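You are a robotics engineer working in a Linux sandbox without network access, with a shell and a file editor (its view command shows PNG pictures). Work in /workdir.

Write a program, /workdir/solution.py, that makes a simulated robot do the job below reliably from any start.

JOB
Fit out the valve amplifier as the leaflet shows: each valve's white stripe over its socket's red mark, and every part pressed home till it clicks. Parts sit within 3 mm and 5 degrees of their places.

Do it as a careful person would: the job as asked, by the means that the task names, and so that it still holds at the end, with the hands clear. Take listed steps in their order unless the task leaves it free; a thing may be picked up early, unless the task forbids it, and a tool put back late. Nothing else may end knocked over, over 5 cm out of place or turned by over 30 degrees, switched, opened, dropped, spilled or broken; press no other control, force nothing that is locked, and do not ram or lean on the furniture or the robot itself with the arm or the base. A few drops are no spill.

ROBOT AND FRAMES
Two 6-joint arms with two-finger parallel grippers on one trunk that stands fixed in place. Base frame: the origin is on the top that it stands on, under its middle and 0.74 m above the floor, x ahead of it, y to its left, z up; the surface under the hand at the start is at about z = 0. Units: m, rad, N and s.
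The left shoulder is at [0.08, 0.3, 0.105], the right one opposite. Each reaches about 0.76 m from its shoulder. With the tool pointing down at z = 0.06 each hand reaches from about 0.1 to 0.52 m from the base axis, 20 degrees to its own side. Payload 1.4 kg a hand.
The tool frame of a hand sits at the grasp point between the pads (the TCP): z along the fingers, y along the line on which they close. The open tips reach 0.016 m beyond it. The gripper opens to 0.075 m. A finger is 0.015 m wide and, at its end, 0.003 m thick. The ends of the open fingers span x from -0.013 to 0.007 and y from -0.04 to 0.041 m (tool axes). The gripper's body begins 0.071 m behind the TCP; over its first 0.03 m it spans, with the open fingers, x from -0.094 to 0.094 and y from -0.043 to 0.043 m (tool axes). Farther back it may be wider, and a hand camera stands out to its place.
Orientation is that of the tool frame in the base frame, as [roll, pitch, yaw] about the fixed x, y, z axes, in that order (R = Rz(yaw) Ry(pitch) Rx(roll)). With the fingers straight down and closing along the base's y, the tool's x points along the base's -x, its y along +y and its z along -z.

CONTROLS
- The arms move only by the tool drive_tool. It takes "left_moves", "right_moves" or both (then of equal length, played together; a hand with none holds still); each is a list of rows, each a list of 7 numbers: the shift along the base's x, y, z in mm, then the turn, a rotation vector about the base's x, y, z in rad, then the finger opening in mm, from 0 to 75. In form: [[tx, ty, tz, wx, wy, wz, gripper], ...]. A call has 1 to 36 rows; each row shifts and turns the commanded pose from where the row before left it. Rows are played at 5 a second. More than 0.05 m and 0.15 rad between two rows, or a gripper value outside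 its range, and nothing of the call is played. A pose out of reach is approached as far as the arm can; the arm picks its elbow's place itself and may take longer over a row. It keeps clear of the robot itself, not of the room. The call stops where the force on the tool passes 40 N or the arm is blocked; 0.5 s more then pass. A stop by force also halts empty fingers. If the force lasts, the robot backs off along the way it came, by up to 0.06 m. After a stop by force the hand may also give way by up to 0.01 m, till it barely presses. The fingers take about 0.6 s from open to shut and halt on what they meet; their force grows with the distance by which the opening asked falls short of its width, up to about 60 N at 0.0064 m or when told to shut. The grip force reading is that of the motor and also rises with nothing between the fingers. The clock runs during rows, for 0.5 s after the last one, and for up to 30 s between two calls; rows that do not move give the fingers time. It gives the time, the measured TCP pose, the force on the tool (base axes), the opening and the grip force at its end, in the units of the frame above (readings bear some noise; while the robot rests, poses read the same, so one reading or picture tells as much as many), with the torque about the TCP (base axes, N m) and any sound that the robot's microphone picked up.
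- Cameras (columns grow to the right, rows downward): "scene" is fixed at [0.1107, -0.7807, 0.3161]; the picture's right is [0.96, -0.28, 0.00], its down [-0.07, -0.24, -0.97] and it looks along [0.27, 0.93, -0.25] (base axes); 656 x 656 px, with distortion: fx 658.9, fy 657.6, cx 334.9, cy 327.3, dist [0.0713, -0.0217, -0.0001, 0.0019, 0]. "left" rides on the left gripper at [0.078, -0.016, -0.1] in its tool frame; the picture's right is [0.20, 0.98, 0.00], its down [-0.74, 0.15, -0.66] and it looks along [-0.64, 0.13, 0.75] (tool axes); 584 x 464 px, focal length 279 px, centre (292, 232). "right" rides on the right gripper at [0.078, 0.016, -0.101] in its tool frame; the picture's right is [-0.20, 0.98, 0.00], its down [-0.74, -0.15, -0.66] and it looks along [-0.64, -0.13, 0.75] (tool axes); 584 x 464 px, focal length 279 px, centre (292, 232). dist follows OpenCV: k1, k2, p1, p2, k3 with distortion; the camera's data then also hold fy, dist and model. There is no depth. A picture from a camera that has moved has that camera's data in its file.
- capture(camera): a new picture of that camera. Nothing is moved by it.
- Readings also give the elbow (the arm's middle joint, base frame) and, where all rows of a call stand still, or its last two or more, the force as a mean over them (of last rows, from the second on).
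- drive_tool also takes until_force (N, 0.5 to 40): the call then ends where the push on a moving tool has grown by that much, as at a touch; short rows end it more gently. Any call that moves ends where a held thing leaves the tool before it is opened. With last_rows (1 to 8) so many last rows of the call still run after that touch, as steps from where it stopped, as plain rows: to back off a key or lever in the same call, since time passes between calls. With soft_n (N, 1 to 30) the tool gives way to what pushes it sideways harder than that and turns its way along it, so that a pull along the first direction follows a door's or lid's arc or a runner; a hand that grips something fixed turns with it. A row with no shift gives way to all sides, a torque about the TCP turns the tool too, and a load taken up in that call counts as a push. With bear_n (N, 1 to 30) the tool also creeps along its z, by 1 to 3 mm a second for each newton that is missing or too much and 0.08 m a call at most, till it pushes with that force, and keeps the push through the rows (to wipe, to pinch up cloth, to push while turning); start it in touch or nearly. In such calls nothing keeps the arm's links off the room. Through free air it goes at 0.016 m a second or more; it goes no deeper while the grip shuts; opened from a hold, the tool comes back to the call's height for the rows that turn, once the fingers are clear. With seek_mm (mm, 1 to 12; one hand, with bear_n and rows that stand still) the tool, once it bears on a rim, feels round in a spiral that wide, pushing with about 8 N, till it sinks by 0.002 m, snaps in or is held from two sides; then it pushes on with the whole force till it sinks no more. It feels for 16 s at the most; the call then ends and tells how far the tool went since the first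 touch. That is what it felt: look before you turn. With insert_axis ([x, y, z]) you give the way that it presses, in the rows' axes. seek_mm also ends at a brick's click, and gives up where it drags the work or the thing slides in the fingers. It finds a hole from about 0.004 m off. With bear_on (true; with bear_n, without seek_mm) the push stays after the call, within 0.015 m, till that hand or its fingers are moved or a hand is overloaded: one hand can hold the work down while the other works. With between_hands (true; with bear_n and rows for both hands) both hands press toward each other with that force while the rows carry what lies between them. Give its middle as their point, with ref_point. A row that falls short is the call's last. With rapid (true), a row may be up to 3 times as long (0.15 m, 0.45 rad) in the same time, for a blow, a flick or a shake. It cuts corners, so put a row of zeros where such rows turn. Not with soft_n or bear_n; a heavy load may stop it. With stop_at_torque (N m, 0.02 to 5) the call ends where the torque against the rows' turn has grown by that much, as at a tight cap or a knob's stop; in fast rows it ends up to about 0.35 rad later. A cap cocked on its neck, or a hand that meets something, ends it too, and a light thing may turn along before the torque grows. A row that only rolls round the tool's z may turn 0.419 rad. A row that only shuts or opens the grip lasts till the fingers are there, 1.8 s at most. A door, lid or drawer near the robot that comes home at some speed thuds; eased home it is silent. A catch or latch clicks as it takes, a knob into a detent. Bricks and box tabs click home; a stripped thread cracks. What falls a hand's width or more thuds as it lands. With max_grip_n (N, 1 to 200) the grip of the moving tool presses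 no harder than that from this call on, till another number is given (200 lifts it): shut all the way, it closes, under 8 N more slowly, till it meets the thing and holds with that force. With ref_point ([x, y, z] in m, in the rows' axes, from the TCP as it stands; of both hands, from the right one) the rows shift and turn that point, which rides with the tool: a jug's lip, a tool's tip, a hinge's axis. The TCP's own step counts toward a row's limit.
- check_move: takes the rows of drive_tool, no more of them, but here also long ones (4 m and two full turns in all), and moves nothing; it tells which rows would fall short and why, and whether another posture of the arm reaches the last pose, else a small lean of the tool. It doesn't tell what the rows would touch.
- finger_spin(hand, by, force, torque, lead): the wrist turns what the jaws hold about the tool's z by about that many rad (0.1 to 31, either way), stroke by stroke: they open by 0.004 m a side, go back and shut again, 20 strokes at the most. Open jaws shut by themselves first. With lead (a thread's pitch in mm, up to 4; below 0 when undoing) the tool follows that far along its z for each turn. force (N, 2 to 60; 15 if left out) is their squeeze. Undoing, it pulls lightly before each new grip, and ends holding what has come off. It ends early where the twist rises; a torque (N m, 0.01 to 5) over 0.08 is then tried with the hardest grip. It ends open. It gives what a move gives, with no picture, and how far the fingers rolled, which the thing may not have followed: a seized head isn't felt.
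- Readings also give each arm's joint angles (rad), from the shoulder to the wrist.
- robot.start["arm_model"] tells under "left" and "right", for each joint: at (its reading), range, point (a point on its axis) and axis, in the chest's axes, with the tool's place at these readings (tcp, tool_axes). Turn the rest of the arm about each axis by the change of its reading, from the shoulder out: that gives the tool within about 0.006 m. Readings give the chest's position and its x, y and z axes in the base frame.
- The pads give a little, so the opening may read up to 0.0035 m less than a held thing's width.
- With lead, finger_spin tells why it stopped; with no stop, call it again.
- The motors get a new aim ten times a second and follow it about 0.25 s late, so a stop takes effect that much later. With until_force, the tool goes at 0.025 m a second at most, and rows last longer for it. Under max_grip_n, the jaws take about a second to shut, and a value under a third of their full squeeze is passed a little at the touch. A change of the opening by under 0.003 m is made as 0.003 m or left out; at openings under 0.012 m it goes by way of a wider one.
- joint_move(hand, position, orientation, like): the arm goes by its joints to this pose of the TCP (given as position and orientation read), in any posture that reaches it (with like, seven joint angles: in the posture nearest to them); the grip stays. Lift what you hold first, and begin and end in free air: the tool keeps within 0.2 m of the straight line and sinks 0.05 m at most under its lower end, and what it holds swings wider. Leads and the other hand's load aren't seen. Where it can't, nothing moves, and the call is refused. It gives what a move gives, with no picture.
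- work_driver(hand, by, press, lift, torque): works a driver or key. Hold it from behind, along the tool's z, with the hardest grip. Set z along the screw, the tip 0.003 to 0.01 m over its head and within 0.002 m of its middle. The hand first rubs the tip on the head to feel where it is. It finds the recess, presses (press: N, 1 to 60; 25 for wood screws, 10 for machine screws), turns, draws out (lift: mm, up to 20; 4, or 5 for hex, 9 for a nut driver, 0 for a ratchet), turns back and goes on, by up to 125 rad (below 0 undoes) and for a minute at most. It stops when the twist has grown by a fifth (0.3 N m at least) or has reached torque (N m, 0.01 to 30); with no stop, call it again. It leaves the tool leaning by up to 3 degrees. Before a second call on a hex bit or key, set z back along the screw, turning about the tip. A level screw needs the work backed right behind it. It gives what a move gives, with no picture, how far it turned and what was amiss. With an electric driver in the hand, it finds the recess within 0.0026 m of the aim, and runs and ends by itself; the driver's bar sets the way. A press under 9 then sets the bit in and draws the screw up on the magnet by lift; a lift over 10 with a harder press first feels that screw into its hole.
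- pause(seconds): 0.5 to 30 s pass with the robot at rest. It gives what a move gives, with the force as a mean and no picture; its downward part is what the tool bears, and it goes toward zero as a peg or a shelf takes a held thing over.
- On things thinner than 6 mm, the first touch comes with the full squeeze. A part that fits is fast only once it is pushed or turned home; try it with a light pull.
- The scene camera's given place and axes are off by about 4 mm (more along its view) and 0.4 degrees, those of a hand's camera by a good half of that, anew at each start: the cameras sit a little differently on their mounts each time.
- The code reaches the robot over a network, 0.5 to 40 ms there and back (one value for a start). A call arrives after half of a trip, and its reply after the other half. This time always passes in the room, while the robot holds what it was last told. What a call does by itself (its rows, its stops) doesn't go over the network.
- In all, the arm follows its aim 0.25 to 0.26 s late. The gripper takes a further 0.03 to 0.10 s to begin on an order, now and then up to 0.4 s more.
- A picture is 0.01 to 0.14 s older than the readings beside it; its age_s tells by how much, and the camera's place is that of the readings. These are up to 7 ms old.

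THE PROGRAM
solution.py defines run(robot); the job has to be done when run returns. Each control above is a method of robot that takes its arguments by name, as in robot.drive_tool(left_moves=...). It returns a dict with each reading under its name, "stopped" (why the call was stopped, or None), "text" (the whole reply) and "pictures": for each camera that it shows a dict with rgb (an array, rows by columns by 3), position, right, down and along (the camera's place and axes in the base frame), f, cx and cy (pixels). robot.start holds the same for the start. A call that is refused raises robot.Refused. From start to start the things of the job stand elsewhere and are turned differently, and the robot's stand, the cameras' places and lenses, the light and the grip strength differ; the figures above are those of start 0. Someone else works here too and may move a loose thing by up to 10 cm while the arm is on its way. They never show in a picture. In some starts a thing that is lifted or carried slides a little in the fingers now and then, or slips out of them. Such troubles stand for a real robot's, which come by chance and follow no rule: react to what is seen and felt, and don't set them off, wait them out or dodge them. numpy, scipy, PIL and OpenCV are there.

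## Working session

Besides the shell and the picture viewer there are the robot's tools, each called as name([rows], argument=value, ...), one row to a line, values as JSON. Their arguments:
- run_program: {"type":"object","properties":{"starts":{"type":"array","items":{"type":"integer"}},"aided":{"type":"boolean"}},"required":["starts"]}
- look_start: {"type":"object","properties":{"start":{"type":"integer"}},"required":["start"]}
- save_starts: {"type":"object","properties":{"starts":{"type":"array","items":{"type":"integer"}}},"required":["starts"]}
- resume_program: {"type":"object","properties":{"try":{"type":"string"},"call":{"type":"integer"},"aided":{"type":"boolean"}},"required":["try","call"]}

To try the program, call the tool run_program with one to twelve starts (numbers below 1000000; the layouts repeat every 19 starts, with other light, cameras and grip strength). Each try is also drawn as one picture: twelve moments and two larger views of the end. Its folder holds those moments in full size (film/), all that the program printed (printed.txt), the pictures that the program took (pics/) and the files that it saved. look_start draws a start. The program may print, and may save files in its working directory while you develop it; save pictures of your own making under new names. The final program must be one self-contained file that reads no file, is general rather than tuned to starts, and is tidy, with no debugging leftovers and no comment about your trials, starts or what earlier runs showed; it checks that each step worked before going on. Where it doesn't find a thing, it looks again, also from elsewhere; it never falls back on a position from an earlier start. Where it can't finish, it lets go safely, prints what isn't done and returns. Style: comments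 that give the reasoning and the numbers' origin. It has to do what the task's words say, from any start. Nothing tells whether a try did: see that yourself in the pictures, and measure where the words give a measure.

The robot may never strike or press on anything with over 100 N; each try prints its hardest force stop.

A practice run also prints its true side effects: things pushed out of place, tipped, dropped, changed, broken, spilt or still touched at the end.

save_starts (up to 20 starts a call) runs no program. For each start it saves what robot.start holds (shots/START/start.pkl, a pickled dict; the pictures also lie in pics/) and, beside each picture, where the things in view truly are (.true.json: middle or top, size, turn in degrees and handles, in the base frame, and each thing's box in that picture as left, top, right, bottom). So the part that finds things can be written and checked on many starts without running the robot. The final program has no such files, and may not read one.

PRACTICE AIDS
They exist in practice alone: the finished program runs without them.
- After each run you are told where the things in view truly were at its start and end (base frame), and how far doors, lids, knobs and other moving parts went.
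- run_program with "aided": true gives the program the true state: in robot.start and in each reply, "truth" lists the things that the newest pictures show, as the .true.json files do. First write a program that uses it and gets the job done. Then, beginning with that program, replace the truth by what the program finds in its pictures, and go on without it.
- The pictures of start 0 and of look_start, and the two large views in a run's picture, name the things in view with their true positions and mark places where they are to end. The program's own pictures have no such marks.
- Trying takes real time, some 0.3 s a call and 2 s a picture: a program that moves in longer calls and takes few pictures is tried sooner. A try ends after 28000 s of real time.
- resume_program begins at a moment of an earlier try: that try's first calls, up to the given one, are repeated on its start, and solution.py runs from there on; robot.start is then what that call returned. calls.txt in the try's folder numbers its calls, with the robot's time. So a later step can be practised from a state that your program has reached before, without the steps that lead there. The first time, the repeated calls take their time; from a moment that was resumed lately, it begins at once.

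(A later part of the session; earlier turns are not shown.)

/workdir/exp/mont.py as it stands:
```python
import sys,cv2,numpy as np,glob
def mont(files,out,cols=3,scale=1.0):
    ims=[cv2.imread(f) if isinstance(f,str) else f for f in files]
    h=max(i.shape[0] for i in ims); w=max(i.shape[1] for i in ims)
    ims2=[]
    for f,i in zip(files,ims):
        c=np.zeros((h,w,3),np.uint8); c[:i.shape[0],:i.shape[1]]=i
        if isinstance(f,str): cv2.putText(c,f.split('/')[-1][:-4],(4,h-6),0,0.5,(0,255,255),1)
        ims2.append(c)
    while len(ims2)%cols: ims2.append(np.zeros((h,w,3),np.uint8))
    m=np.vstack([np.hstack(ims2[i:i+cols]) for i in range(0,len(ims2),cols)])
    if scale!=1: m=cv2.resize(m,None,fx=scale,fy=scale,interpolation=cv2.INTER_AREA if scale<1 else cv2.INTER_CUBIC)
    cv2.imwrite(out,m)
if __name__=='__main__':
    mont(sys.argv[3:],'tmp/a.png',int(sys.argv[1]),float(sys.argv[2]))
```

run_program(starts=[1000,1001,1002,1003,1004,1005])

```text
start 1000: the program ran to its end; ended at 726 s after 345 calls; force stops 0; side effects: none; picture: runs/039_start1000/film.png
truly, at the start (base frame, m): valve amplifier middle [0.281, 0.202, 0.048], turned 178.0 degrees; large valve middle [0.457, 0.385, 0.059], turned -92.0 degrees; large valve middle [0.387, 0.387, 0.059], turned -92.0 degrees; small valve middle [0.317, 0.389, 0.044], turned -92.0 degrees; shield can middle [0.371, -0.181, 0.047], turned -90.0 degrees; valve guard middle [0.526, -0.181, 0.062], turned -90.0 degrees; valve guard middle [0.446, -0.181, 0.062], turned -90.0 degrees; volume knob middle [0.117, -0.145, 0.01], turned -79.0 degrees; balance knob middle [0.242, 0.392, 0.014], turned -92.0 degrees; teal t-shirt middle [0.369, -0.432, 0.05], its own corners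 (two of the hem, then the upper outer ends) [[0.326, -0.53, 0.006], [0.345, -0.498, 0.005], [0.409, -0.528, 0.035], [0.394, -0.528, 0.008]], the middle of its top edge [0.391, -0.373, 0.083], 12% lying open; guard tray middle [0.416, -0.181, 0.007], turned -90.0 degrees; washing basket middle [0.375, -0.428, 0.035], turned 180.0 degrees; valve tray middle [0.352, 0.388, 0.01], turned -92.0 degrees
truly, at the end (base frame, m): valve amplifier middle [0.281, 0.202, 0.048], turned 178.0 degrees; large valve middle [0.213, 0.208, 0.102], turned 178.0 degrees; large valve middle [0.349, 0.204, 0.102], turned 178.0 degrees; small valve middle [0.281, 0.206, 0.087], turned 178.0 degrees; shield can middle [0.281, 0.206, 0.089], turned -118.0 degrees; valve guard middle [0.213, 0.208, 0.104], turned -21.0 degrees; valve guard middle [0.349, 0.204, 0.104], turned -3.0 degrees; volume knob middle [0.247, 0.259, 0.059], turned -21.0 degrees; balance knob middle [0.319, 0.257, 0.059], turned -13.0 degrees; teal t-shirt middle [0.369, -0.432, 0.05], its own corners (two of the hem, then the upper outer ends) [[0.326, -0.53, 0.006], [0.345, -0.498, 0.005], [0.409, -0.528, 0.035], [0.394, -0.528, 0.008]], the middle of its top edge [0.391, -0.373, 0.083], 12% lying open; washing basket middle [0.375, -0.428, 0.035], turned 180.0 degrees; valve tray middle [0.352, 0.388, 0.01], turned -92.0 degrees; guard tray middle [0.416, -0.181, 0.007], turned -90.0 degrees; amplifier leaflet middle [0.629, 0.206, 0.133], turned -91.0 degrees
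All parts have clicked home.

start 1001: the program ran to its end; ended at 718 s after 338 calls; force stops 0; side effects: none; picture: runs/039_start1001/film.png
truly, at the start (base frame, m): valve amplifier middle [0.275, -0.009, 0.048], turned -150.0 degrees; large valve middle [0.45, 0.217, 0.059], turned -99.0 degrees; large valve middle [0.381, 0.227, 0.059], turned -99.0 degrees; small valve middle [0.311, 0.238, 0.044], turned -99.0 degrees; shield can middle [0.322, -0.319, 0.047], turned -88.0 degrees; valve guard middle [0.477, -0.313, 0.062], turned -88.0 degrees; valve guard middle [0.397, -0.316, 0.062], turned -88.0 degrees; volume knob middle [0.244, -0.346, 0.014], turned 97.0 degrees; balance knob middle [0.237, 0.249, 0.014], turned -99.0 degrees; valve tray middle [0.346, 0.232, 0.01], turned -99.0 degrees; guard tray middle [0.367, -0.317, 0.007], turned -88.0 degrees; amplifier leaflet middle [0.625, -0.02, 0.133], turned -90.0 degrees; teal t-shirt middle [0.369, -0.582, 0.05], its own corners (two of the hem, then the upper outer ends) [[0.326, -0.68, 0.006], [0.345, -0.648, 0.005], [0.409, -0.678, 0.035], [0.394, -0.678, 0.008]], the middle of its top edge [0.391, -0.523, 0.083], 12% lying open; washing basket middle [0.375, -0.578, 0.035], turned 180.0 degrees
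truly, at the end (base frame, m): valve amplifier middle [0.274, -0.009, 0.048], turned -150.0 degrees; large valve middle [0.213, -0.039, 0.102], turned -150.0 degrees; large valve middle [0.331, 0.028, 0.102], turned -150.0 degrees; shield can middle [0.272, -0.006, 0.089], turned -68.0 degrees; valve guard middle [0.213, -0.039, 0.104], turned 2.0 degrees; valve guard middle [0.331, 0.028, 0.104], turned -77.0 degrees; volume knob middle [0.215, 0.022, 0.059], turned -133.0 degrees; balance knob middle [0.278, 0.057, 0.059], turned 30.0 degrees; guard tray middle [0.367, -0.317, 0.007], turned -88.0 degrees; teal t-shirt middle [0.369, -0.582, 0.05], its own corners (two of the hem, then the upper outer ends) [[0.326, -0.68, 0.006], [0.345, -0.648, 0.005], [0.409, -0.678, 0.035], [0.394, -0.678, 0.008]], the middle of its top edge [0.391, -0.523, 0.083], 12% lying open; valve tray middle [0.346, 0.233, 0.01], turned -99.0 degrees; washing basket middle [0.375, -0.578, 0.035], turned 180.0 degrees
All parts have clicked home.

start 1002: the program ran to its end; ended at 902 s after 437 calls; force stops 0; side effects: none; picture: runs/039_start1002/film.png
truly, at the start (base frame, m): valve amplifier middle [0.31, 0.006, 0.048], turned 71.0 degrees; large valve middle [0.459, 0.29, 0.059], turned -95.0 degrees; large valve middle [0.39, 0.296, 0.059], turned -95.0 degrees; small valve middle [0.32, 0.302, 0.044], turned -95.0 degrees; shield can middle [0.353, -0.275, 0.047], turned -91.0 degrees; valve guard middle [0.508, -0.279, 0.062], turned -91.0 degrees; valve guard middle [0.428, -0.277, 0.062], turned -91.0 degrees; volume knob middle [0.196, -0.292, 0.01], turned 128.0 degrees; balance knob middle [0.245, 0.308, 0.014], turned -95.0 degrees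; valve tray middle [0.355, 0.299, 0.01], turned -95.0 degrees; guard tray middle [0.398, -0.276, 0.007], turned -91.0 degrees; teal t-shirt middle [0.369, -0.532, 0.05], its own corners (two of the hem, then the upper outer ends) [[0.326, -0.63, 0.006], [0.345, -0.598, 0.005], [0.409, -0.628, 0.035], [0.394, -0.628, 0.008]], the middle of its top edge [0.391, -0.473, 0.083], 12% lying open; washing basket middle [0.375, -0.528, 0.035], turned 180.0 degrees; amplifier leaflet middle [0.627, 0.05, 0.133], turned -89.0 degrees
truly, at the end (base frame, m): valve amplifier middle [0.31, 0.006, 0.048], turned 71.0 degrees; large valve middle [0.336, 0.069, 0.102], turned 71.0 degrees; large valve middle [0.291, -0.06, 0.102], turned 71.0 degrees; shield can middle [0.313, 0.004, 0.089], turned -100.0 degrees; valve guard middle [0.336, 0.069, 0.104], turned -61.0 degrees; valve guard middle [0.291, -0.06, 0.104], turned -1.0 degrees; volume knob middle [0.374, 0.021, 0.059], turned -16.0 degrees; balance knob middle [0.351, -0.047, 0.059], turned 135.0 degrees; teal t-shirt middle [0.369, -0.532, 0.05], its own corners (two of the hem, then the upper outer ends) [[0.326, -0.63, 0.006], [0.345, -0.598, 0.005], [0.409, -0.628, 0.035], [0.394, -0.628, 0.008]], the middle of its top edge [0.391, -0.473, 0.083], 12% lying open; valve tray middle [0.354, 0.299, 0.01], turned -95.0 degrees; washing basket middle [0.375, -0.528, 0.035], turned 180.0 degrees; guard tray middle [0.398, -0.276, 0.007], turned -91.0 degrees
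All parts have clicked home.

start 1003: the program ran to its end; ended at 651 s after 300 calls; force stops 0; side effects: none; picture: runs/039_start1003/film.png
truly, at the start (base frame, m): valve amplifier middle [0.302, 0.128, 0.048], turned 142.0 degrees; large valve middle [0.461, 0.381, 0.059], turned -97.0 degrees; large valve middle [0.391, 0.389, 0.059], turned -97.0 degrees; small valve middle [0.322, 0.398, 0.044], turned -97.0 degrees; shield can middle [0.369, -0.186, 0.047], turned -88.0 degrees; valve guard middle [0.524, -0.18, 0.062], turned -88.0 degrees; valve guard middle [0.444, -0.183, 0.062], turned -88.0 degrees; volume knob middle [0.21, -0.176, 0.01], turned -144.0 degrees; balance knob middle [0.247, 0.408, 0.014], turned -97.0 degrees; teal t-shirt middle [0.369, -0.432, 0.05], its own corners (two of the hem, then the upper outer ends) [[0.326, -0.53, 0.006], [0.345, -0.498, 0.005], [0.409, -0.528, 0.035], [0.394, -0.528, 0.008]], the middle of its top edge [0.391, -0.373, 0.083], 12% lying open; guard tray middle [0.414, -0.184, 0.007], turned -88.0 degrees; washing basket middle [0.375, -0.428, 0.035], turned 180.0 degrees; valve tray middle [0.357, 0.394, 0.01], turned -97.0 degrees
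truly, at the end (base frame, m): valve amplifier middle [0.302, 0.128, 0.048], turned 142.0 degrees; large valve middle [0.251, 0.173, 0.102], turned 142.0 degrees; large valve middle [0.358, 0.09, 0.102], turned 142.0 degrees; small valve middle [0.305, 0.132, 0.087], turned 142.0 degrees; shield can middle [0.305, 0.132, 0.089], turned -45.0 degrees; valve guard middle [0.251, 0.173, 0.104], turned -35.0 degrees; valve guard middle [0.358, 0.09, 0.104], turned -34.0 degrees; volume knob middle [0.308, 0.195, 0.059], turned -142.0 degrees; balance knob middle [0.365, 0.151, 0.059], turned -56.0 degrees; teal t-shirt middle [0.369, -0.432, 0.05], its own corners (two of the hem, then the upper outer ends) [[0.326, -0.53, 0.006], [0.345, -0.498, 0.005], [0.409, -0.528, 0.035], [0.394, -0.528, 0.008]], the middle of its top edge [0.391, -0.373, 0.083], 12% lying open; washing basket middle [0.375, -0.428, 0.035], turned 180.0 degrees; valve tray middle [0.356, 0.394, 0.01], turned -97.0 degrees; guard tray middle [0.414, -0.184, 0.007], turned -88.0 degrees
All parts have clicked home.

start 1004: the program ran to its end; ended at 876 s after 408 calls; force stops 0; side effects: none; picture: runs/039_start1004/film.png
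truly, at the start (base frame, m): valve amplifier middle [0.348, 0.042, 0.048], turned -34.0 degrees; large valve middle [0.464, 0.283, 0.059], turned -85.0 degrees; large valve middle [0.394, 0.277, 0.059], turned -85.0 degrees; small valve middle [0.324, 0.271, 0.044], turned -85.0 degrees; shield can middle [0.305, -0.215, 0.047], turned -84.0 degrees; valve guard middle [0.459, -0.198, 0.062], turned -84.0 degrees; valve guard middle [0.38, -0.207, 0.062], turned -84.0 degrees; volume knob middle [0.251, -0.271, 0.014], turned -65.0 degrees; balance knob middle [0.249, 0.265, 0.014], turned -85.0 degrees; valve tray middle [0.359, 0.274, 0.01], turned -85.0 degrees; guard tray middle [0.35, -0.21, 0.007], turned -84.0 degrees; teal t-shirt middle [0.369, -0.532, 0.05], its own corners (two of the hem, then the upper outer ends) [[0.326, -0.63, 0.006], [0.345, -0.598, 0.005], [0.409, -0.628, 0.035], [0.394, -0.628, 0.008]], the middle of its top edge [0.391, -0.473, 0.083], 12% lying open; washing basket middle [0.375, -0.528, 0.035], turned 180.0 degrees; amplifier leaflet middle [0.632, 0.042, 0.133], turned -89.0 degrees
truly, at the end (base frame, m): valve amplifier middle [0.348, 0.042, 0.048], turned -34.0 degrees; large valve middle [0.401, 0.0, 0.102], turned -34.0 degrees; large valve middle [0.29, 0.077, 0.102], turned -34.0 degrees; small valve middle [0.346, 0.039, 0.087], turned -34.0 degrees; shield can middle [0.345, 0.039, 0.089], turned -38.0 degrees; valve guard middle [0.401, 0.0, 0.104], turned -139.0 degrees; valve guard middle [0.289, 0.077, 0.104], turned 24.0 degrees; volume knob middle [0.346, -0.025, 0.059], turned 83.0 degrees; balance knob middle [0.286, 0.016, 0.059], turned 140.0 degrees; teal t-shirt middle [0.369, -0.532, 0.05],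 its own corners (two of the hem, then the upper outer ends) [[0.326, -0.63, 0.006], [0.345, -0.598, 0.005], [0.409, -0.628, 0.035], [0.394, -0.628, 0.008]], the middle of its top edge [0.391, -0.473, 0.083], 12% lying open; washing basket middle [0.375, -0.528, 0.035], turned 180.0 degrees; valve tray middle [0.359, 0.274, 0.01], turned -85.0 degrees; guard tray middle [0.351, -0.21, 0.007], turned -84.0 degrees
Looking again, since the second guard has slid in the fingers.
Looking again, since the silver knob is not where it was.
All parts have clicked home.

start 1005: the program ran to its end; ended at 885 s after 384 calls; force stops 0; side effects: none; picture: runs/039_start1005/film.png
truly, at the start (base frame, m): valve amplifier middle [0.351, -0.015, 0.048], turned -2.0 degrees; large valve middle [0.464, 0.259, 0.059], turned -90.0 degrees; large valve middle [0.394, 0.259, 0.059], turned -90.0 degrees; small valve middle [0.324, 0.259, 0.044], turned -90.0 degrees; shield can middle [0.323, -0.246, 0.047], turned -79.0 degrees; valve guard middle [0.476, -0.217, 0.062], turned -79.0 degrees; valve guard middle [0.397, -0.232, 0.062], turned -79.0 degrees; volume knob middle [0.217, -0.364, 0.01], turned -126.0 degrees; balance knob middle [0.249, 0.259, 0.014], turned -90.0 degrees; valve tray middle [0.359, 0.259, 0.01], turned -90.0 degrees; guard tray middle [0.368, -0.237, 0.007], turned -79.0 degrees; teal t-shirt middle [0.369, -0.532, 0.05], its own corners (two of the hem, then the upper outer ends) [[0.326, -0.63, 0.006], [0.345, -0.598, 0.005], [0.409, -0.628, 0.035], [0.394, -0.628, 0.008]], the middle of its top edge [0.391, -0.473, 0.083], 12% lying open; washing basket middle [0.375, -0.528, 0.035], turned 180.0 degrees; amplifier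 leaflet middle [0.625, 0.03, 0.133], turned -90.0 degrees
truly, at the end (base frame, m): valve amplifier middle [0.351, -0.015, 0.048], turned -2.0 degrees; large valve middle [0.419, -0.022, 0.102], turned -2.0 degrees; large valve middle [0.283, -0.016, 0.102], turned -2.0 degrees; small valve middle [0.351, -0.019, 0.087], turned -2.0 degrees; shield can middle [0.351, -0.019, 0.089], turned -86.0 degrees; valve guard middle [0.419, -0.022, 0.104], turned -7.0 degrees; valve guard middle [0.283, -0.016, 0.104], turned -29.0 degrees; volume knob middle [0.385, -0.072, 0.059], turned 101.0 degrees; balance knob middle [0.313, -0.069, 0.059], turned 126.0 degrees; teal t-shirt middle [0.369, -0.532, 0.05], its own corners (two of the hem, then the upper outer ends) [[0.326, -0.63, 0.006], [0.345, -0.598, 0.005], [0.409, -0.628, 0.035], [0.394, -0.628, 0.008]], the middle of its top edge [0.391, -0.473, 0.083], 12% lying open; washing basket middle [0.375, -0.528, 0.035], turned 180.0 degrees; valve tray middle [0.359, 0.259, 0.01], turned -90.0 degrees; guard tray middle [0.368, -0.237, 0.007], turned -79.0 degrees
Looking again, since the brass knob is not where it was.
All parts have clicked home.
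```

```bash
cd /workdir; ls runs/039_start1005 runs/039_start1005/film; cat runs/039_start1005/printed.txt; ls runs/039_start1005/pics | tr '\n' ' ' | cut -c1-2500
```

```text
runs/039_start1005:
calls.txt
film
film.png
pics
printed.txt
solution.py

runs/039_start1005/film:
00_0s.png
01_36s.png
02_73s.png
03_136s.png
04_185s.png
05_259s.png
06_307s.png
07_383s.png
08_475s.png
09_586s.png
10_731s.png
11_885s.png
Looking again, since the brass knob is not where it was.
All parts have clicked home.
000_left.json 000_left.png 000_right.json 000_right.png 000_scene.json 000_scene.png 005_left.json 005_left.png 007_right.json 007_right.png 010_left.json 010_left.png 013_left.json 013_left.png 017_right.json 017_right.png 020_right.json 020_right.png 023_right.json 023_right.png 026_right.json 026_right.png 030_left.json 030_left.png 033_left.json 033_left.png 036_left.json 036_left.png 040_right.json 040_right.png 043_right.json 043_right.png 045_right.json 045_right.png 049_left.json 049_left.png 053_right.json 053_right.png 057_left.json 057_left.png 061_right.json 061_right.png 064_left.json 064_left.png 067_left.json 067_left.png 070_left.json 070_left.png 074_left.json 074_left.png 079_left.json 079_left.png 080_right.json 080_right.png 085_left.json 085_left.png 086_right.json 086_right.png 101_left.json 101_left.png 104_left.json 104_left.png 113_left.json 113_left.png 119_left.json 119_left.png 120_right.json 120_right.png 126_left.json 126_left.png 127_right.json 127_right.png 142_left.json 142_left.png 145_left.json 145_left.png 149_left.json 149_left.png 154_left.json 154_left.png 155_right.json 155_right.png 160_left.json 160_left.png 161_right.json 161_right.png 174_right.json 174_right.png 177_right.json 177_right.png 182_right.json 182_right.png 186_right.json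 186_right.png 187_left.json 187_left.png 193_right.json 193_right.png 194_left.json 194_left.png 210_right.json 210_right.png 213_right.json 213_right.png 217_right.json 217_right.png 221_right.json 221_right.png 222_left.json 222_left.png 230_right.json 230_right.png 231_left.json 231_left.png 248_right.json 248_right.png 251_right.json 251_right.png 256_right.json 256_right.png 261_right.json 261_right.png 262_left.json 262_left.png 269_right.json 269_right.png 270_left.json 270_left.png 283_left.json 283_left.png 287_right.json 287_right.png 291_left.json 291_left.png 293_left.json 293_left.png 295_left.json 295_left.png 298_right.json 298_right.png 302_left.json 302_left.png 305_right.json 305_right.png 307_right.json 307_right.png 310_left.json 310_left.png 314_right.json 314_right.png 317_left.json 317_left.png 319_left.json 319_left.png 321_left.json 321_left.png 325_right.json 325_right.png 329_left.json 329_left.png 332_left.json 332_left.png 336_left.json 336_left.png 340_left.json 340_left.png 352_left.json 352_left.png 357_right.json 357_right.png 360_right.json 360_right.png 369_right.json 369_right.png 375_right.json 375_right.png 376_left.json 376_left.png 382_right.j
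```

View /workdir/runs/039_start1005/film.png

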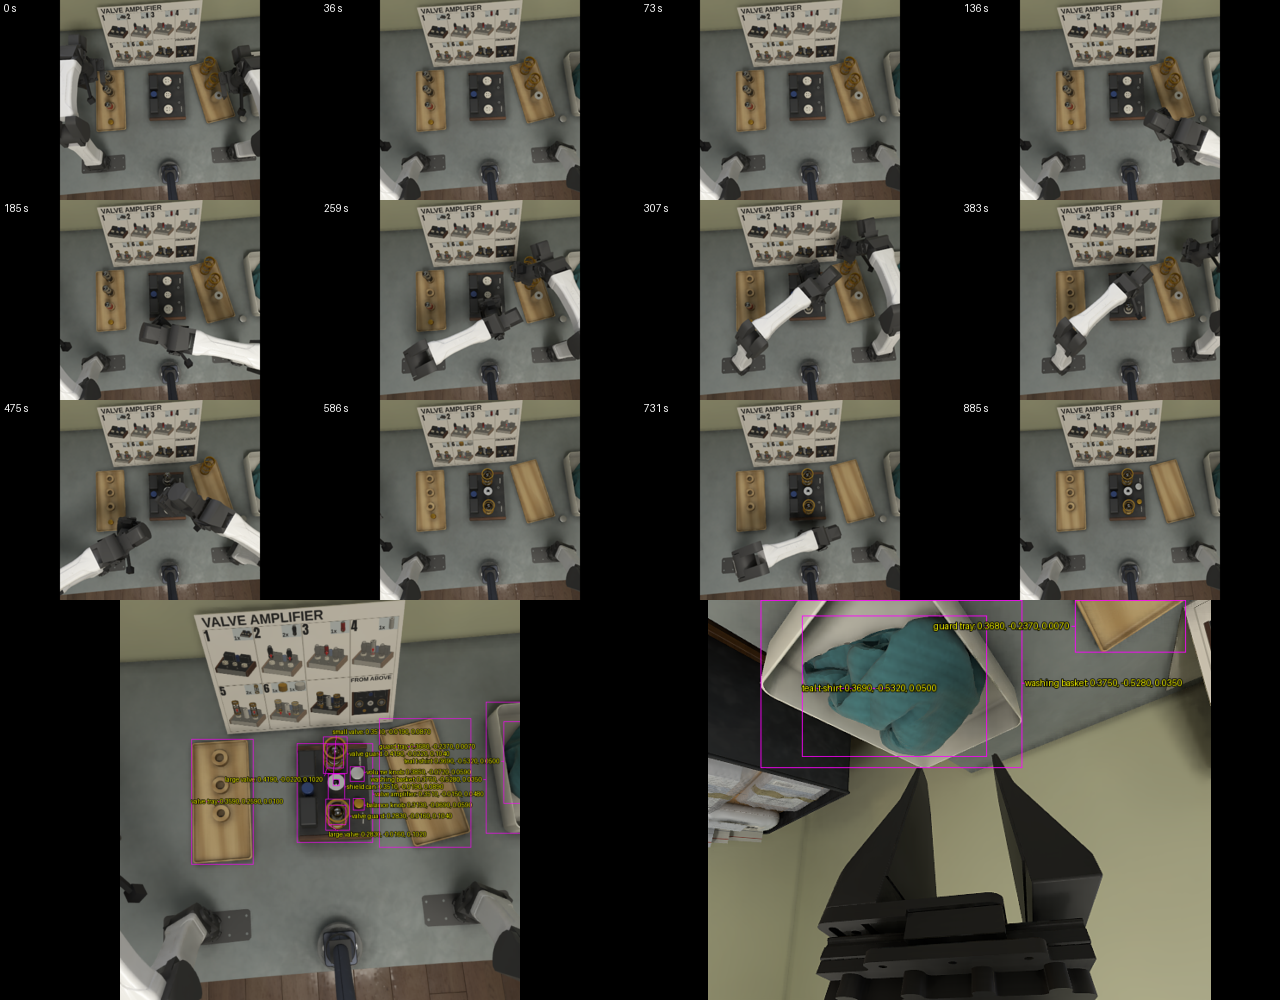

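```bash
cd /workdir && d=runs/039_start1005; python3 exp/mont.py 3 0.8 $d/film/06_307s.png $d/film/08_475s.png $d/film/09_586s.png $d/pics/283_left.png $d/pics/293_left.png $d/pics/310_left.png; grep -E "^(283|287|291) " $d/calls.txt
```

```text
283 687.5 s drive_tool
287 695.2 s capture
291 720.1 s capture
```

View /workdir/tmp/a.png

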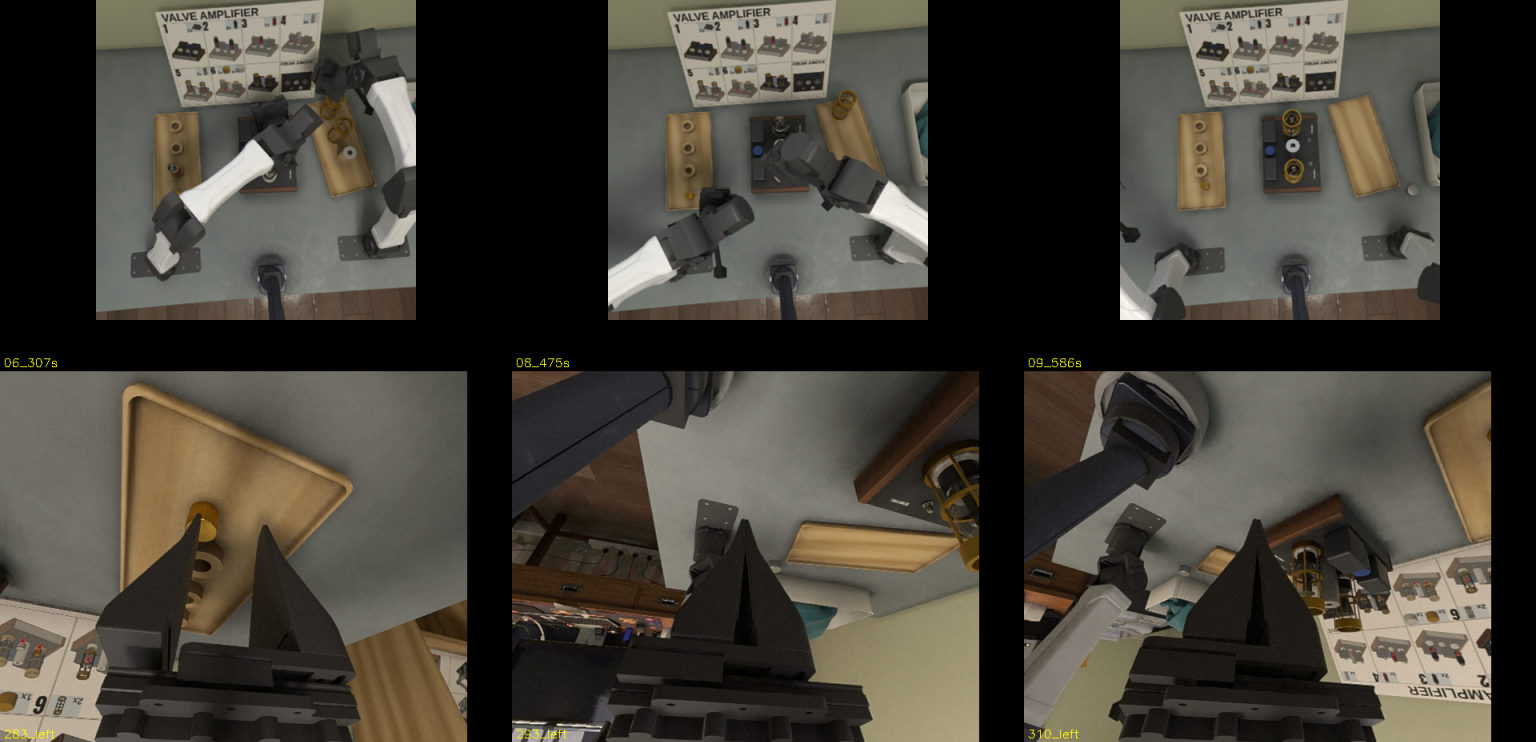

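```bash
cd /workdir && for s in 1001 1002; do ls runs/039_start$s/pics/*.png | xargs -n1 basename | sed 's/.png//;s/_left/L/;s/_right/R/' | tr '\n' ' '; echo; ls runs/039_start$s/film | tr '\n' ' '; echo; done; cat exp/mont.py
```

```text
000L 000R 000_scene 005L 007R 010L 013L 017R 019R 022R 026L 030R 034L 037L 041R 043R 046R 050L 053L 056L 060L 065L 066R 070L 071R 087L 090L 094L 099L 100R 108L 109R 127L 130L 135L 140L 141R 144L 145R 161R 164R 168R 173R 174L 178R 179L 194R 197R 201R 205R 206L 213R 214L 229R 232R 238R 243R 244L 251R 252L 266R 270L 273L 276L 280L 283L 293L 298R 302R 306R 310R 311L 316R 317L 330R 331L 346R 349R 353R 359R 360L 363R 364L 
00_0s.png 01_30s.png 02_88s.png 03_130s.png 04_189s.png 05_225s.png 06_287s.png 07_338s.png 08_419s.png 09_494s.png 10_614s.png 11_718s.png 
000L 000R 000_scene 005L 007R 010L 013L 017R 019R 022R 026L 030R 034L 040R 044R 047L 050L 052L 056R 058R 062L 065L 070L 076L 077R 085L 086R 106L 110L 118L 133L 136L 139L 148L 153L 154R 158L 159R 175L 179L 185L 191L 192R 198L 199R 208L 209R 217L 218R 227L 228R 244R 247R 252R 256R 257L 261R 262L 276R 279R 288R 292R 293L 298R 299L 314R 317R 322R 327R 328L 332R 333L 347R 350L 354L 357L 361L 363L 376L 382R 385R 389R 393R 394L 399R 400L 415R 416L 436R 439R 443R 447R 448L 456R 457L 
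00_0s.png 01_39s.png 02_111s.png 03_149s.png 04_222s.png 05_276s.png 06_326s.png 07_405s.png 08_503s.png 09_622s.png 10_772s.png 11_902s.png 
import sys,cv2,numpy as np,glob
def mont(files,out,cols=3,scale=1.0):
    ims=[cv2.imread(f) if isinstance(f,str) else f for f in files]
    h=max(i.shape[0] for i in ims); w=max(i.shape[1] for i in ims)
    ims2=[]
    for f,i in zip(files,ims):
        c=np.zeros((h,w,3),np.uint8); c[:i.shape[0],:i.shape[1]]=i
        if isinstance(f,str): cv2.putText(c,f.split('/')[-1][:-4],(4,h-6),0,0.5,(0,255,255),1)
        ims2.append(c)
    while len(ims2)%cols: ims2.append(np.zeros((h,w,3),np.uint8))
    m=np.vstack([np.hstack(ims2[i:i+cols]) for i in range(0,len(ims2),cols)])
    if scale!=1: m=cv2.resize(m,None,fx=scale,fy=scale,interpolation=cv2.INTER_AREA if scale<1 else cv2.INTER_CUBIC)
    cv2.imwrite(out,m)
if __name__=='__main__':
    mont(sys.argv[3:],'tmp/a.png',int(sys.argv[1]),float(sys.argv[2]))
```

```bash
cd /workdir && python3 - <<'E'
import sys; sys.path.insert(0,'exp')
from mont import *
fs=['runs/039_start1001/pics/178_right.png','runs/039_start1001/pics/179_left.png','runs/039_start1002/pics/261_right.png','runs/039_start1002/pics/262_left.png']
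ims=[((cv2.imread(f)[::-1,::-1]/255)**0.7*255).astype(np.uint8) for f in fs]
mont(ims,'tmp/a.png',2,1.4)
E
```

```text
(no output)
```

View /workdir/tmp/a.png

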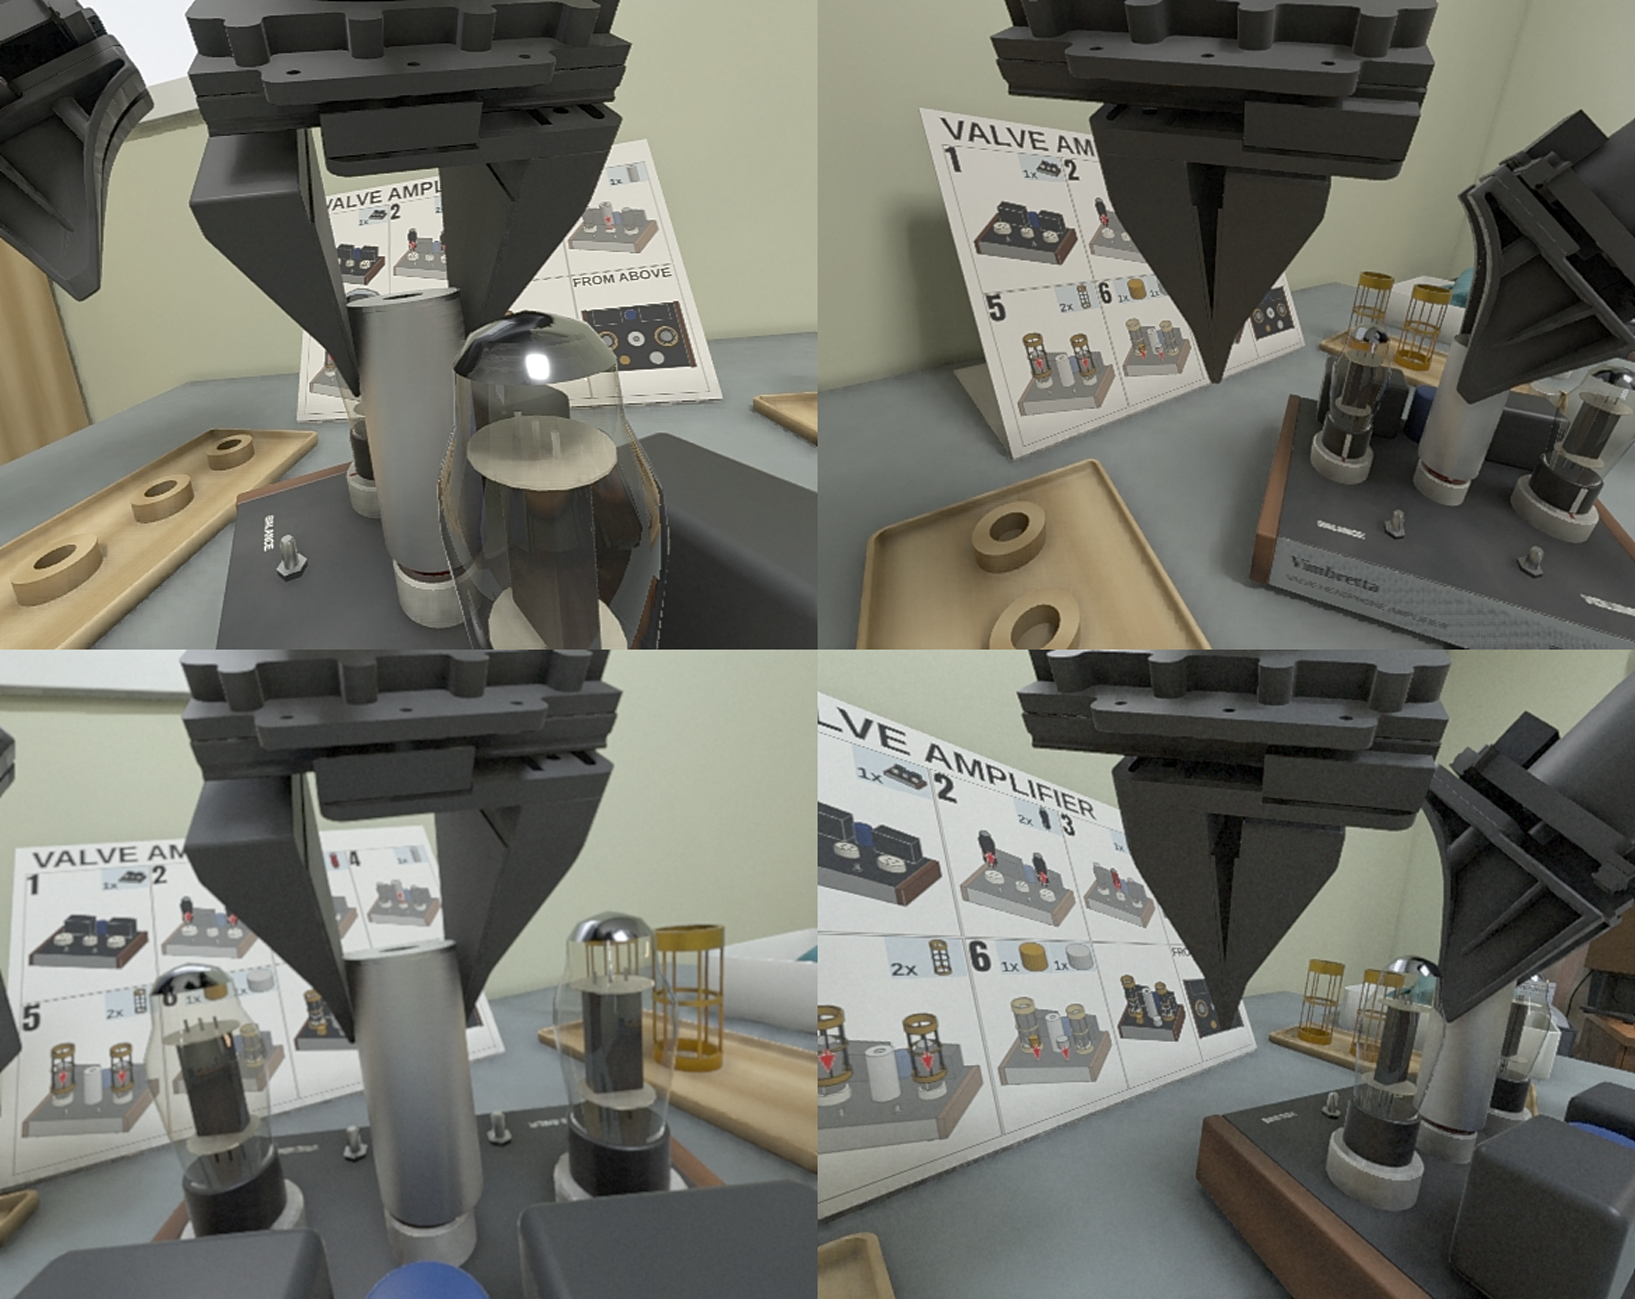

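run_program(starts=[1006,1007,1008,1009,1010,1011])

```text
start 1006: the program ran to its end; ended at 713 s after 360 calls; force stops 0; side effects: none; picture: runs/040_start1006/film.png
truly, at the start (base frame, m): valve amplifier middle [0.342, 0.068, 0.048], turned -121.0 degrees; large valve middle [0.461, 0.309, 0.059], turned -89.0 degrees; large valve middle [0.391, 0.308, 0.059], turned -89.0 degrees; small valve middle [0.321, 0.307, 0.044], turned -89.0 degrees; shield can middle [0.326, -0.28, 0.047], turned -101.0 degrees; valve guard middle [0.478, -0.311, 0.062], turned -101.0 degrees; valve guard middle [0.4, -0.295, 0.062], turned -101.0 degrees; volume knob middle [0.245, -0.307, 0.014], turned -45.0 degrees; balance knob middle [0.246, 0.306, 0.014], turned -89.0 degrees; valve tray middle [0.356, 0.307, 0.01], turned -89.0 degrees; guard tray middle [0.37, -0.289, 0.007], turned -101.0 degrees; teal t-shirt middle [0.369, -0.532, 0.05], its own corners (two of the hem, then the upper outer ends) [[0.326, -0.63, 0.006], [0.345, -0.598, 0.005], [0.409, -0.628, 0.035], [0.394, -0.628, 0.008]], the middle of its top edge [0.391, -0.473, 0.083], 12% lying open; washing basket middle [0.375, -0.528, 0.035], turned 180.0 degrees; amplifier leaflet middle [0.625, 0.03, 0.133], turned -90.0 degrees
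truly, at the end (base frame, m): valve amplifier middle [0.342, 0.068, 0.048], turned -121.0 degrees; large valve middle [0.304, 0.012, 0.102], turned -121.0 degrees; large valve middle [0.373, 0.128, 0.102], turned -121.0 degrees; small valve middle [0.338, 0.07, 0.087], turned -121.0 degrees; shield can middle [0.339, 0.07, 0.089], turned -37.0 degrees; valve guard middle [0.304, 0.012, 0.104], turned -95.0 degrees; valve guard middle [0.373, 0.128, 0.104], turned -76.0 degrees; volume knob middle [0.275, 0.066, 0.059], turned -146.0 degrees; balance knob middle [0.312, 0.128, 0.059], turned 109.0 degrees; teal t-shirt middle [0.369, -0.532, 0.05], its own corners (two of the hem, then the upper outer ends) [[0.326, -0.63, 0.006], [0.345, -0.598, 0.005], [0.409, -0.628, 0.035], [0.394, -0.628, 0.008]], the middle of its top edge [0.391, -0.473, 0.083], 12% lying open; valve tray middle [0.355, 0.307, 0.01], turned -89.0 degrees; guard tray middle [0.37, -0.289, 0.007], turned -101.0 degrees; washing basket middle [0.375, -0.528, 0.035], turned 180.0 degrees
All parts have clicked home.

start 1007: the program ran to its end; ended at 780 s after 366 calls; force stops 0; side effects: none; picture: runs/040_start1007/film.png
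truly, at the start (base frame, m): valve amplifier middle [0.295, 0.037, 0.048], turned -40.0 degrees; large valve middle [0.457, 0.292, 0.059], turned -93.0 degrees; large valve middle [0.387, 0.295, 0.059], turned -93.0 degrees; small valve middle [0.317, 0.298, 0.044], turned -93.0 degrees; shield can middle [0.366, -0.275, 0.047], turned -88.0 degrees; valve guard middle [0.521, -0.269, 0.062], turned -88.0 degrees; valve guard middle [0.439, -0.275, 0.063], turned -85.0 degrees; volume knob middle [0.182, -0.258, 0.01], turned -162.0 degrees; balance knob middle [0.242, 0.302, 0.014], turned -93.0 degrees; valve tray middle [0.352, 0.297, 0.01], turned -93.0 degrees; guard tray middle [0.411, -0.273, 0.007], turned -88.0 degrees; teal t-shirt middle [0.369, -0.532, 0.05], its own corners (two of the hem, then the upper outer ends) [[0.326, -0.63, 0.006], [0.345, -0.598, 0.005], [0.409, -0.628, 0.035], [0.394, -0.628, 0.008]], the middle of its top edge [0.391, -0.473, 0.083], 12% lying open; washing basket middle [0.375, -0.528, 0.035], turned 180.0 degrees; amplifier leaflet middle [0.62, 0.05, 0.133], turned -90.0 degrees; drive tray middle [0.445, 0.38, -0.228], turned -90.0 degrees; heat sink middle [0.35, 0.45, -0.221], turned -90.0 degrees
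truly, at the end (base frame, m): valve amplifier middle [0.295, 0.037, 0.048], turned -40.0 degrees; large valve middle [0.345, -0.009, 0.102], turned -40.0 degrees; large valve middle [0.24, 0.077, 0.102], turned -40.0 degrees; small valve middle [0.293, 0.034, 0.087], turned -40.0 degrees; shield can middle [0.292, 0.034, 0.089], turned -27.0 degrees; valve guard middle [0.344, -0.009, 0.104], turned -86.0 degrees; valve guard middle [0.24, 0.077, 0.104], turned -54.0 degrees; volume knob middle [0.287, -0.029, 0.059], turned -171.0 degrees; balance knob middle [0.231, 0.017, 0.059], turned 118.0 degrees; teal t-shirt middle [0.369, -0.532, 0.05], its own corners (two of the hem, then the upper outer ends) [[0.326, -0.63, 0.006], [0.345, -0.598, 0.005], [0.409, -0.628, 0.035], [0.394, -0.628, 0.008]], the middle of its top edge [0.391, -0.473, 0.083], 12% lying open; valve tray middle [0.352, 0.297, 0.01], turned -93.0 degrees; washing basket middle [0.375, -0.528, 0.035], turned 180.0 degrees; guard tray middle [0.411, -0.273, 0.007], turned -88.0 degrees
All parts have clicked home.

start 1008: the program ran to its end; ended at 903 s after 407 calls; force stops 0; side effects: none; picture: runs/040_start1008/film.png
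truly, at the start (base frame, m): valve amplifier middle [0.246, 0.15, 0.048], turned -90.0 degrees; large valve middle [0.371, 0.4, 0.059], turned -89.0 degrees; large valve middle [0.301, 0.399, 0.059], turned -89.0 degrees; small valve middle [0.231, 0.398, 0.044], turned -89.0 degrees; shield can middle [0.245, -0.171, 0.047], turned -88.0 degrees; valve guard middle [0.4, -0.167, 0.062], turned -88.0 degrees; valve guard middle [0.32, -0.169, 0.062], turned -88.0 degrees; volume knob middle [-0.036, -0.147, 0.01], turned 61.0 degrees; balance knob middle [0.156, 0.397, 0.014], turned -89.0 degrees; teal t-shirt middle [0.269, -0.432, 0.05], its own corners (two of the hem, then the upper outer ends) [[0.226, -0.53, 0.006], [0.245, -0.498, 0.005], [0.309, -0.528, 0.035], [0.294, -0.528, 0.008]], the middle of its top edge [0.291, -0.373, 0.083], 12% lying open; guard tray middle [0.29, -0.17, 0.007], turned -88.0 degrees; washing basket middle [0.275, -0.428, 0.035], turned 180.0 degrees; valve tray middle [0.266, 0.399, 0.01], turned -89.0 degrees; amplifier leaflet middle [0.529, 0.132, 0.133], turned -91.0 degrees
truly, at the end (base frame, m): valve amplifier middle [0.246, 0.15, 0.048], turned -90.0 degrees; large valve middle [0.243, 0.082, 0.102], turned -90.0 degrees; large valve middle [0.242, 0.218, 0.102], turned -90.0 degrees; shield can middle [0.242, 0.15, 0.089], turned -25.0 degrees; valve guard middle [0.243, 0.082, 0.104], turned 21.0 degrees; valve guard middle [0.242, 0.218, 0.104], turned -19.0 degrees; volume knob middle [0.191, 0.114, 0.059], turned 71.0 degrees; balance knob middle [0.19, 0.186, 0.059], turned 129.0 degrees; teal t-shirt middle [0.269, -0.432, 0.05], its own corners (two of the hem, then the upper outer ends) [[0.226, -0.53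, 0.006], [0.245, -0.498, 0.005], [0.309, -0.528, 0.035], [0.294, -0.528, 0.008]], the middle of its top edge [0.291, -0.373, 0.083], 12% lying open; washing basket middle [0.275, -0.428, 0.035], turned 180.0 degrees; valve tray middle [0.266, 0.398, 0.01], turned -89.0 degrees; guard tray middle [0.29, -0.17, 0.007], turned -88.0 degrees; amplifier leaflet middle [0.529, 0.132, 0.133], turned -91.0 degrees
Looking again, since the shield can has slid in the fingers.
All parts have clicked home.

start 1009: the program ran to its end; ended at 726 s after 347 calls; force stops 0; side effects: none; picture: runs/040_start1009/film.png
truly, at the start (base frame, m): valve amplifier middle [0.286, -0.014, 0.048], turned 10.0 degrees; large valve middle [0.448, 0.306, 0.059], turned -86.0 degrees; large valve middle [0.378, 0.302, 0.059], turned -86.0 degrees; small valve middle [0.308, 0.297, 0.044], turned -86.0 degrees; shield can middle [0.316, -0.236, 0.047], turned -87.0 degrees; valve guard middle [0.471, -0.227, 0.062], turned -87.0 degrees; valve guard middle [0.391, -0.231, 0.062], turned -87.0 degrees; volume knob middle [0.268, -0.369, 0.01], turned -55.0 degrees; balance knob middle [0.233, 0.292, 0.014], turned -86.0 degrees; valve tray middle [0.343, 0.299, 0.01], turned -86.0 degrees; guard tray middle [0.361, -0.233, 0.007], turned -87.0 degrees; teal t-shirt middle [0.369, -0.532, 0.05], its own corners (two of the hem, then the upper outer ends) [[0.326, -0.63, 0.006], [0.345, -0.598, 0.005], [0.409, -0.628, 0.035], [0.394, -0.628, 0.008]], the middle of its top edge [0.391, -0.473, 0.083], 12% lying open; washing basket middle [0.375, -0.528, 0.035], turned 180.0 degrees; amplifier leaflet middle [0.625, 0.03, 0.133], turned -90.0 degrees; silver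 drive middle [0.545, 0.435, -0.182], turned -90.0 degrees; drive tray middle [0.445, 0.38, -0.228], turned -90.0 degrees
truly, at the end (base frame, m): valve amplifier middle [0.286, -0.014, 0.048], turned 10.0 degrees; large valve middle [0.354, -0.006, 0.102], turned 10.0 degrees; large valve middle [0.22, -0.03, 0.102], turned 10.0 degrees; shield can middle [0.287, -0.018, 0.089], turned -76.0 degrees; valve guard middle [0.354, -0.005, 0.104], turned -5.0 degrees; valve guard middle [0.22, -0.03, 0.104], turned -65.0 degrees; volume knob middle [0.332, -0.062, 0.059], turned 175.0 degrees; balance knob middle [0.261, -0.075, 0.059], turned -127.0 degrees; teal t-shirt middle [0.369, -0.532, 0.05], its own corners (two of the hem, then the upper outer ends) [[0.326, -0.63, 0.006], [0.345, -0.598, 0.005], [0.409, -0.628, 0.035], [0.394, -0.628, 0.008]], the middle of its top edge [0.391, -0.473, 0.083], 12% lying open; valve tray middle [0.342, 0.3, 0.01], turned -86.0 degrees; washing basket middle [0.375, -0.528, 0.035], turned 180.0 degrees; guard tray middle [0.361, -0.233, 0.007], turned -87.0 degrees
All parts have clicked home.

start 1010: the program ran to its end; ended at 784 s after 390 calls; force stops 0; side effects: none; picture: runs/040_start1010/film.png
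truly, at the start (base frame, m): valve amplifier middle [0.391, 0.152, 0.048], turned 80.0 degrees; large valve middle [0.454, 0.404, 0.059], turned -89.0 degrees; large valve middle [0.384, 0.403, 0.059], turned -89.0 degrees; small valve middle [0.314, 0.401, 0.044], turned -89.0 degrees; shield can middle [0.308, -0.174, 0.047], turned -92.0 degrees; valve guard middle [0.463, -0.179, 0.062], turned -92.0 degrees; valve guard middle [0.383, -0.176, 0.062], turned -92.0 degrees; volume knob middle [0.237, -0.204, 0.014], turned -82.0 degrees; balance knob middle [0.239, 0.399, 0.014], turned -89.0 degrees; teal t-shirt middle [0.369, -0.432, 0.05], its own corners (two of the hem, then the upper outer ends) [[0.326, -0.53, 0.006], [0.345, -0.498, 0.005], [0.409, -0.528, 0.035], [0.394, -0.528, 0.008]], the middle of its top edge [0.391, -0.373, 0.083], 12% lying open; washing basket middle [0.375, -0.428, 0.035], turned 180.0 degrees; guard tray middle [0.353, -0.175, 0.007], turned -92.0 degrees; valve tray middle [0.349, 0.402, 0.01], turned -89.0 degrees
truly, at the end (base frame, m): valve amplifier middle [0.391, 0.152, 0.048], turned 80.0 degrees; large valve middle [0.407, 0.218, 0.102], turned 80.0 degrees; large valve middle [0.384, 0.084, 0.102], turned 80.0 degrees; small valve middle [0.396, 0.151, 0.087], turned 80.0 degrees; shield can middle [0.395, 0.152, 0.089], turned -52.0 degrees; valve guard middle [0.407, 0.219, 0.104], turned -2.0 degrees; valve guard middle [0.384, 0.085, 0.104], turned -42.0 degrees; volume knob middle [0.453, 0.178, 0.059], turned -82.0 degrees; balance knob middle [0.44, 0.107, 0.059], turned -38.0 degrees; teal t-shirt middle [0.369, -0.432, 0.05], its own corners (two of the hem, then the upper outer ends) [[0.326,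 -0.53, 0.006], [0.345, -0.498, 0.005], [0.409, -0.528, 0.035], [0.394, -0.528, 0.008]], the middle of its top edge [0.391, -0.373, 0.083], 12% lying open; washing basket middle [0.375, -0.428, 0.035], turned 180.0 degrees; valve tray middle [0.349, 0.402, 0.01], turned -89.0 degrees; guard tray middle [0.353, -0.175, 0.007], turned -92.0 degrees
All parts have clicked home.

start 1011: the program ran to its end; ended at 784 s after 377 calls; force stops 0; side effects: none; picture: runs/040_start1011/film.png
truly, at the start (base frame, m): valve amplifier middle [0.347, 0.035, 0.048], turned -180.0 degrees; large valve middle [0.47, 0.318, 0.059], turned -89.0 degrees; large valve middle [0.4, 0.317, 0.059], turned -89.0 degrees; small valve middle [0.33, 0.316, 0.044], turned -89.0 degrees; shield can middle [0.318, -0.218, 0.047], turned -88.0 degrees; valve guard middle [0.473, -0.213, 0.062], turned -88.0 degrees; valve guard middle [0.393, -0.215, 0.062], turned -88.0 degrees; volume knob middle [0.231, -0.33, 0.01], turned -170.0 degrees; balance knob middle [0.255, 0.315, 0.014], turned -89.0 degrees; valve tray middle [0.365, 0.316, 0.01], turned -89.0 degrees; guard tray middle [0.363, -0.216, 0.007], turned -88.0 degrees; teal t-shirt middle [0.369, -0.532, 0.05], its own corners (two of the hem, then the upper outer ends) [[0.326, -0.63, 0.006], [0.345, -0.598, 0.005], [0.409, -0.628, 0.035], [0.394, -0.628, 0.008]], the middle of its top edge [0.391, -0.473, 0.083], 12% lying open; washing basket middle [0.375, -0.528, 0.035], turned 180.0 degrees; amplifier leaflet middle [0.63, 0.025, 0.133], turned -91.0 degrees
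truly, at the end (base frame, m): valve amplifier middle [0.347, 0.035, 0.048], turned -180.0 degrees; large valve middle [0.278, 0.037, 0.102], turned -180.0 degrees; large valve middle [0.414, 0.039, 0.102], turned -180.0 degrees; small valve middle [0.347, 0.038, 0.087], turned -180.0 degrees; shield can middle [0.346, 0.039, 0.089], turned 12.0 degrees; valve guard middle [0.278, 0.038, 0.104], turned -17.0 degrees; valve guard middle [0.414, 0.039, 0.104], turned -47.0 degrees; volume knob middle [0.31, 0.09, 0.059], turned -165.0 degrees; balance knob middle [0.382, 0.091, 0.059], turned -14.0 degrees; teal t-shirt middle [0.369, -0.532, 0.05], its own corners (two of the hem, then the upper outer ends) [[0.326, -0.63, 0.006], [0.345, -0.598, 0.005], [0.409, -0.628, 0.035], [0.394, -0.628, 0.008]], the middle of its top edge [0.391, -0.473, 0.083], 12% lying open; valve tray middle [0.364, 0.316, 0.01], turned -89.0 degrees; washing basket middle [0.375, -0.528, 0.035], turned 180.0 degrees; guard tray middle [0.363, -0.216, 0.007], turned -88.0 degrees
All parts have clicked home.
```

```bash
cd /workdir && awk 'length>120 {print FILENAME":"FNR": "$0}' src/*.py
```

```text
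src/d_things.py:159:         return [(way, [way * self.half + end * way[::-1] * (self.half - self.corner) for end in (-1, 1)]) for way in ways]
src/f_chain.py:70:             step = np.linalg.solve(slopes @ slopes.transpose(0, 2, 1) + 1e-5 * np.eye(6), slopes @ miss[..., None])[..., 0]
src/g_arm.py:113:         rows = [[*map(float, np.r_[row[:3] / MM, row[3:]]), self.order / MM] for row in [*self.rows(aims), *np.zeros((rest, 6))]]
src/g_arm.py:137:         self.cell.belief.reset(thing.own, upright(*place[:3, 3], yaw_of(place)), spread_of(1.5, np.array([0.2, 0.2, 2])))
src/h_cell.py:128:             far = max((search_outline(picture, outline, seen() @ pose(-drop * MM * UP), reach + jump) for drop in drops),
src/j_grasp.py:64:             slack = np.minimum(slack, 0.05 + np.minimum(arm.chain.slack(aims - arm.offsets.value), 10 * room.own_gap(aims)))
src/k_search.py:51:     found, in_sight = np.swapaxes([scan(cell, picture, maps, AMPLIFIER, grid, yaw, cell.amplifier) for yaw in yaws], 0, 1)
src/k_search.py:86:     others = [screen.moved(thing.place()) for thing in cell.things if thing is not valve for screen in thing.kind.screens]
src/k_search.py:240:                 fits.append(search_outline(picture, cell.outline(kind, place, picture.neighbour), back @ place, spread, 1))
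```

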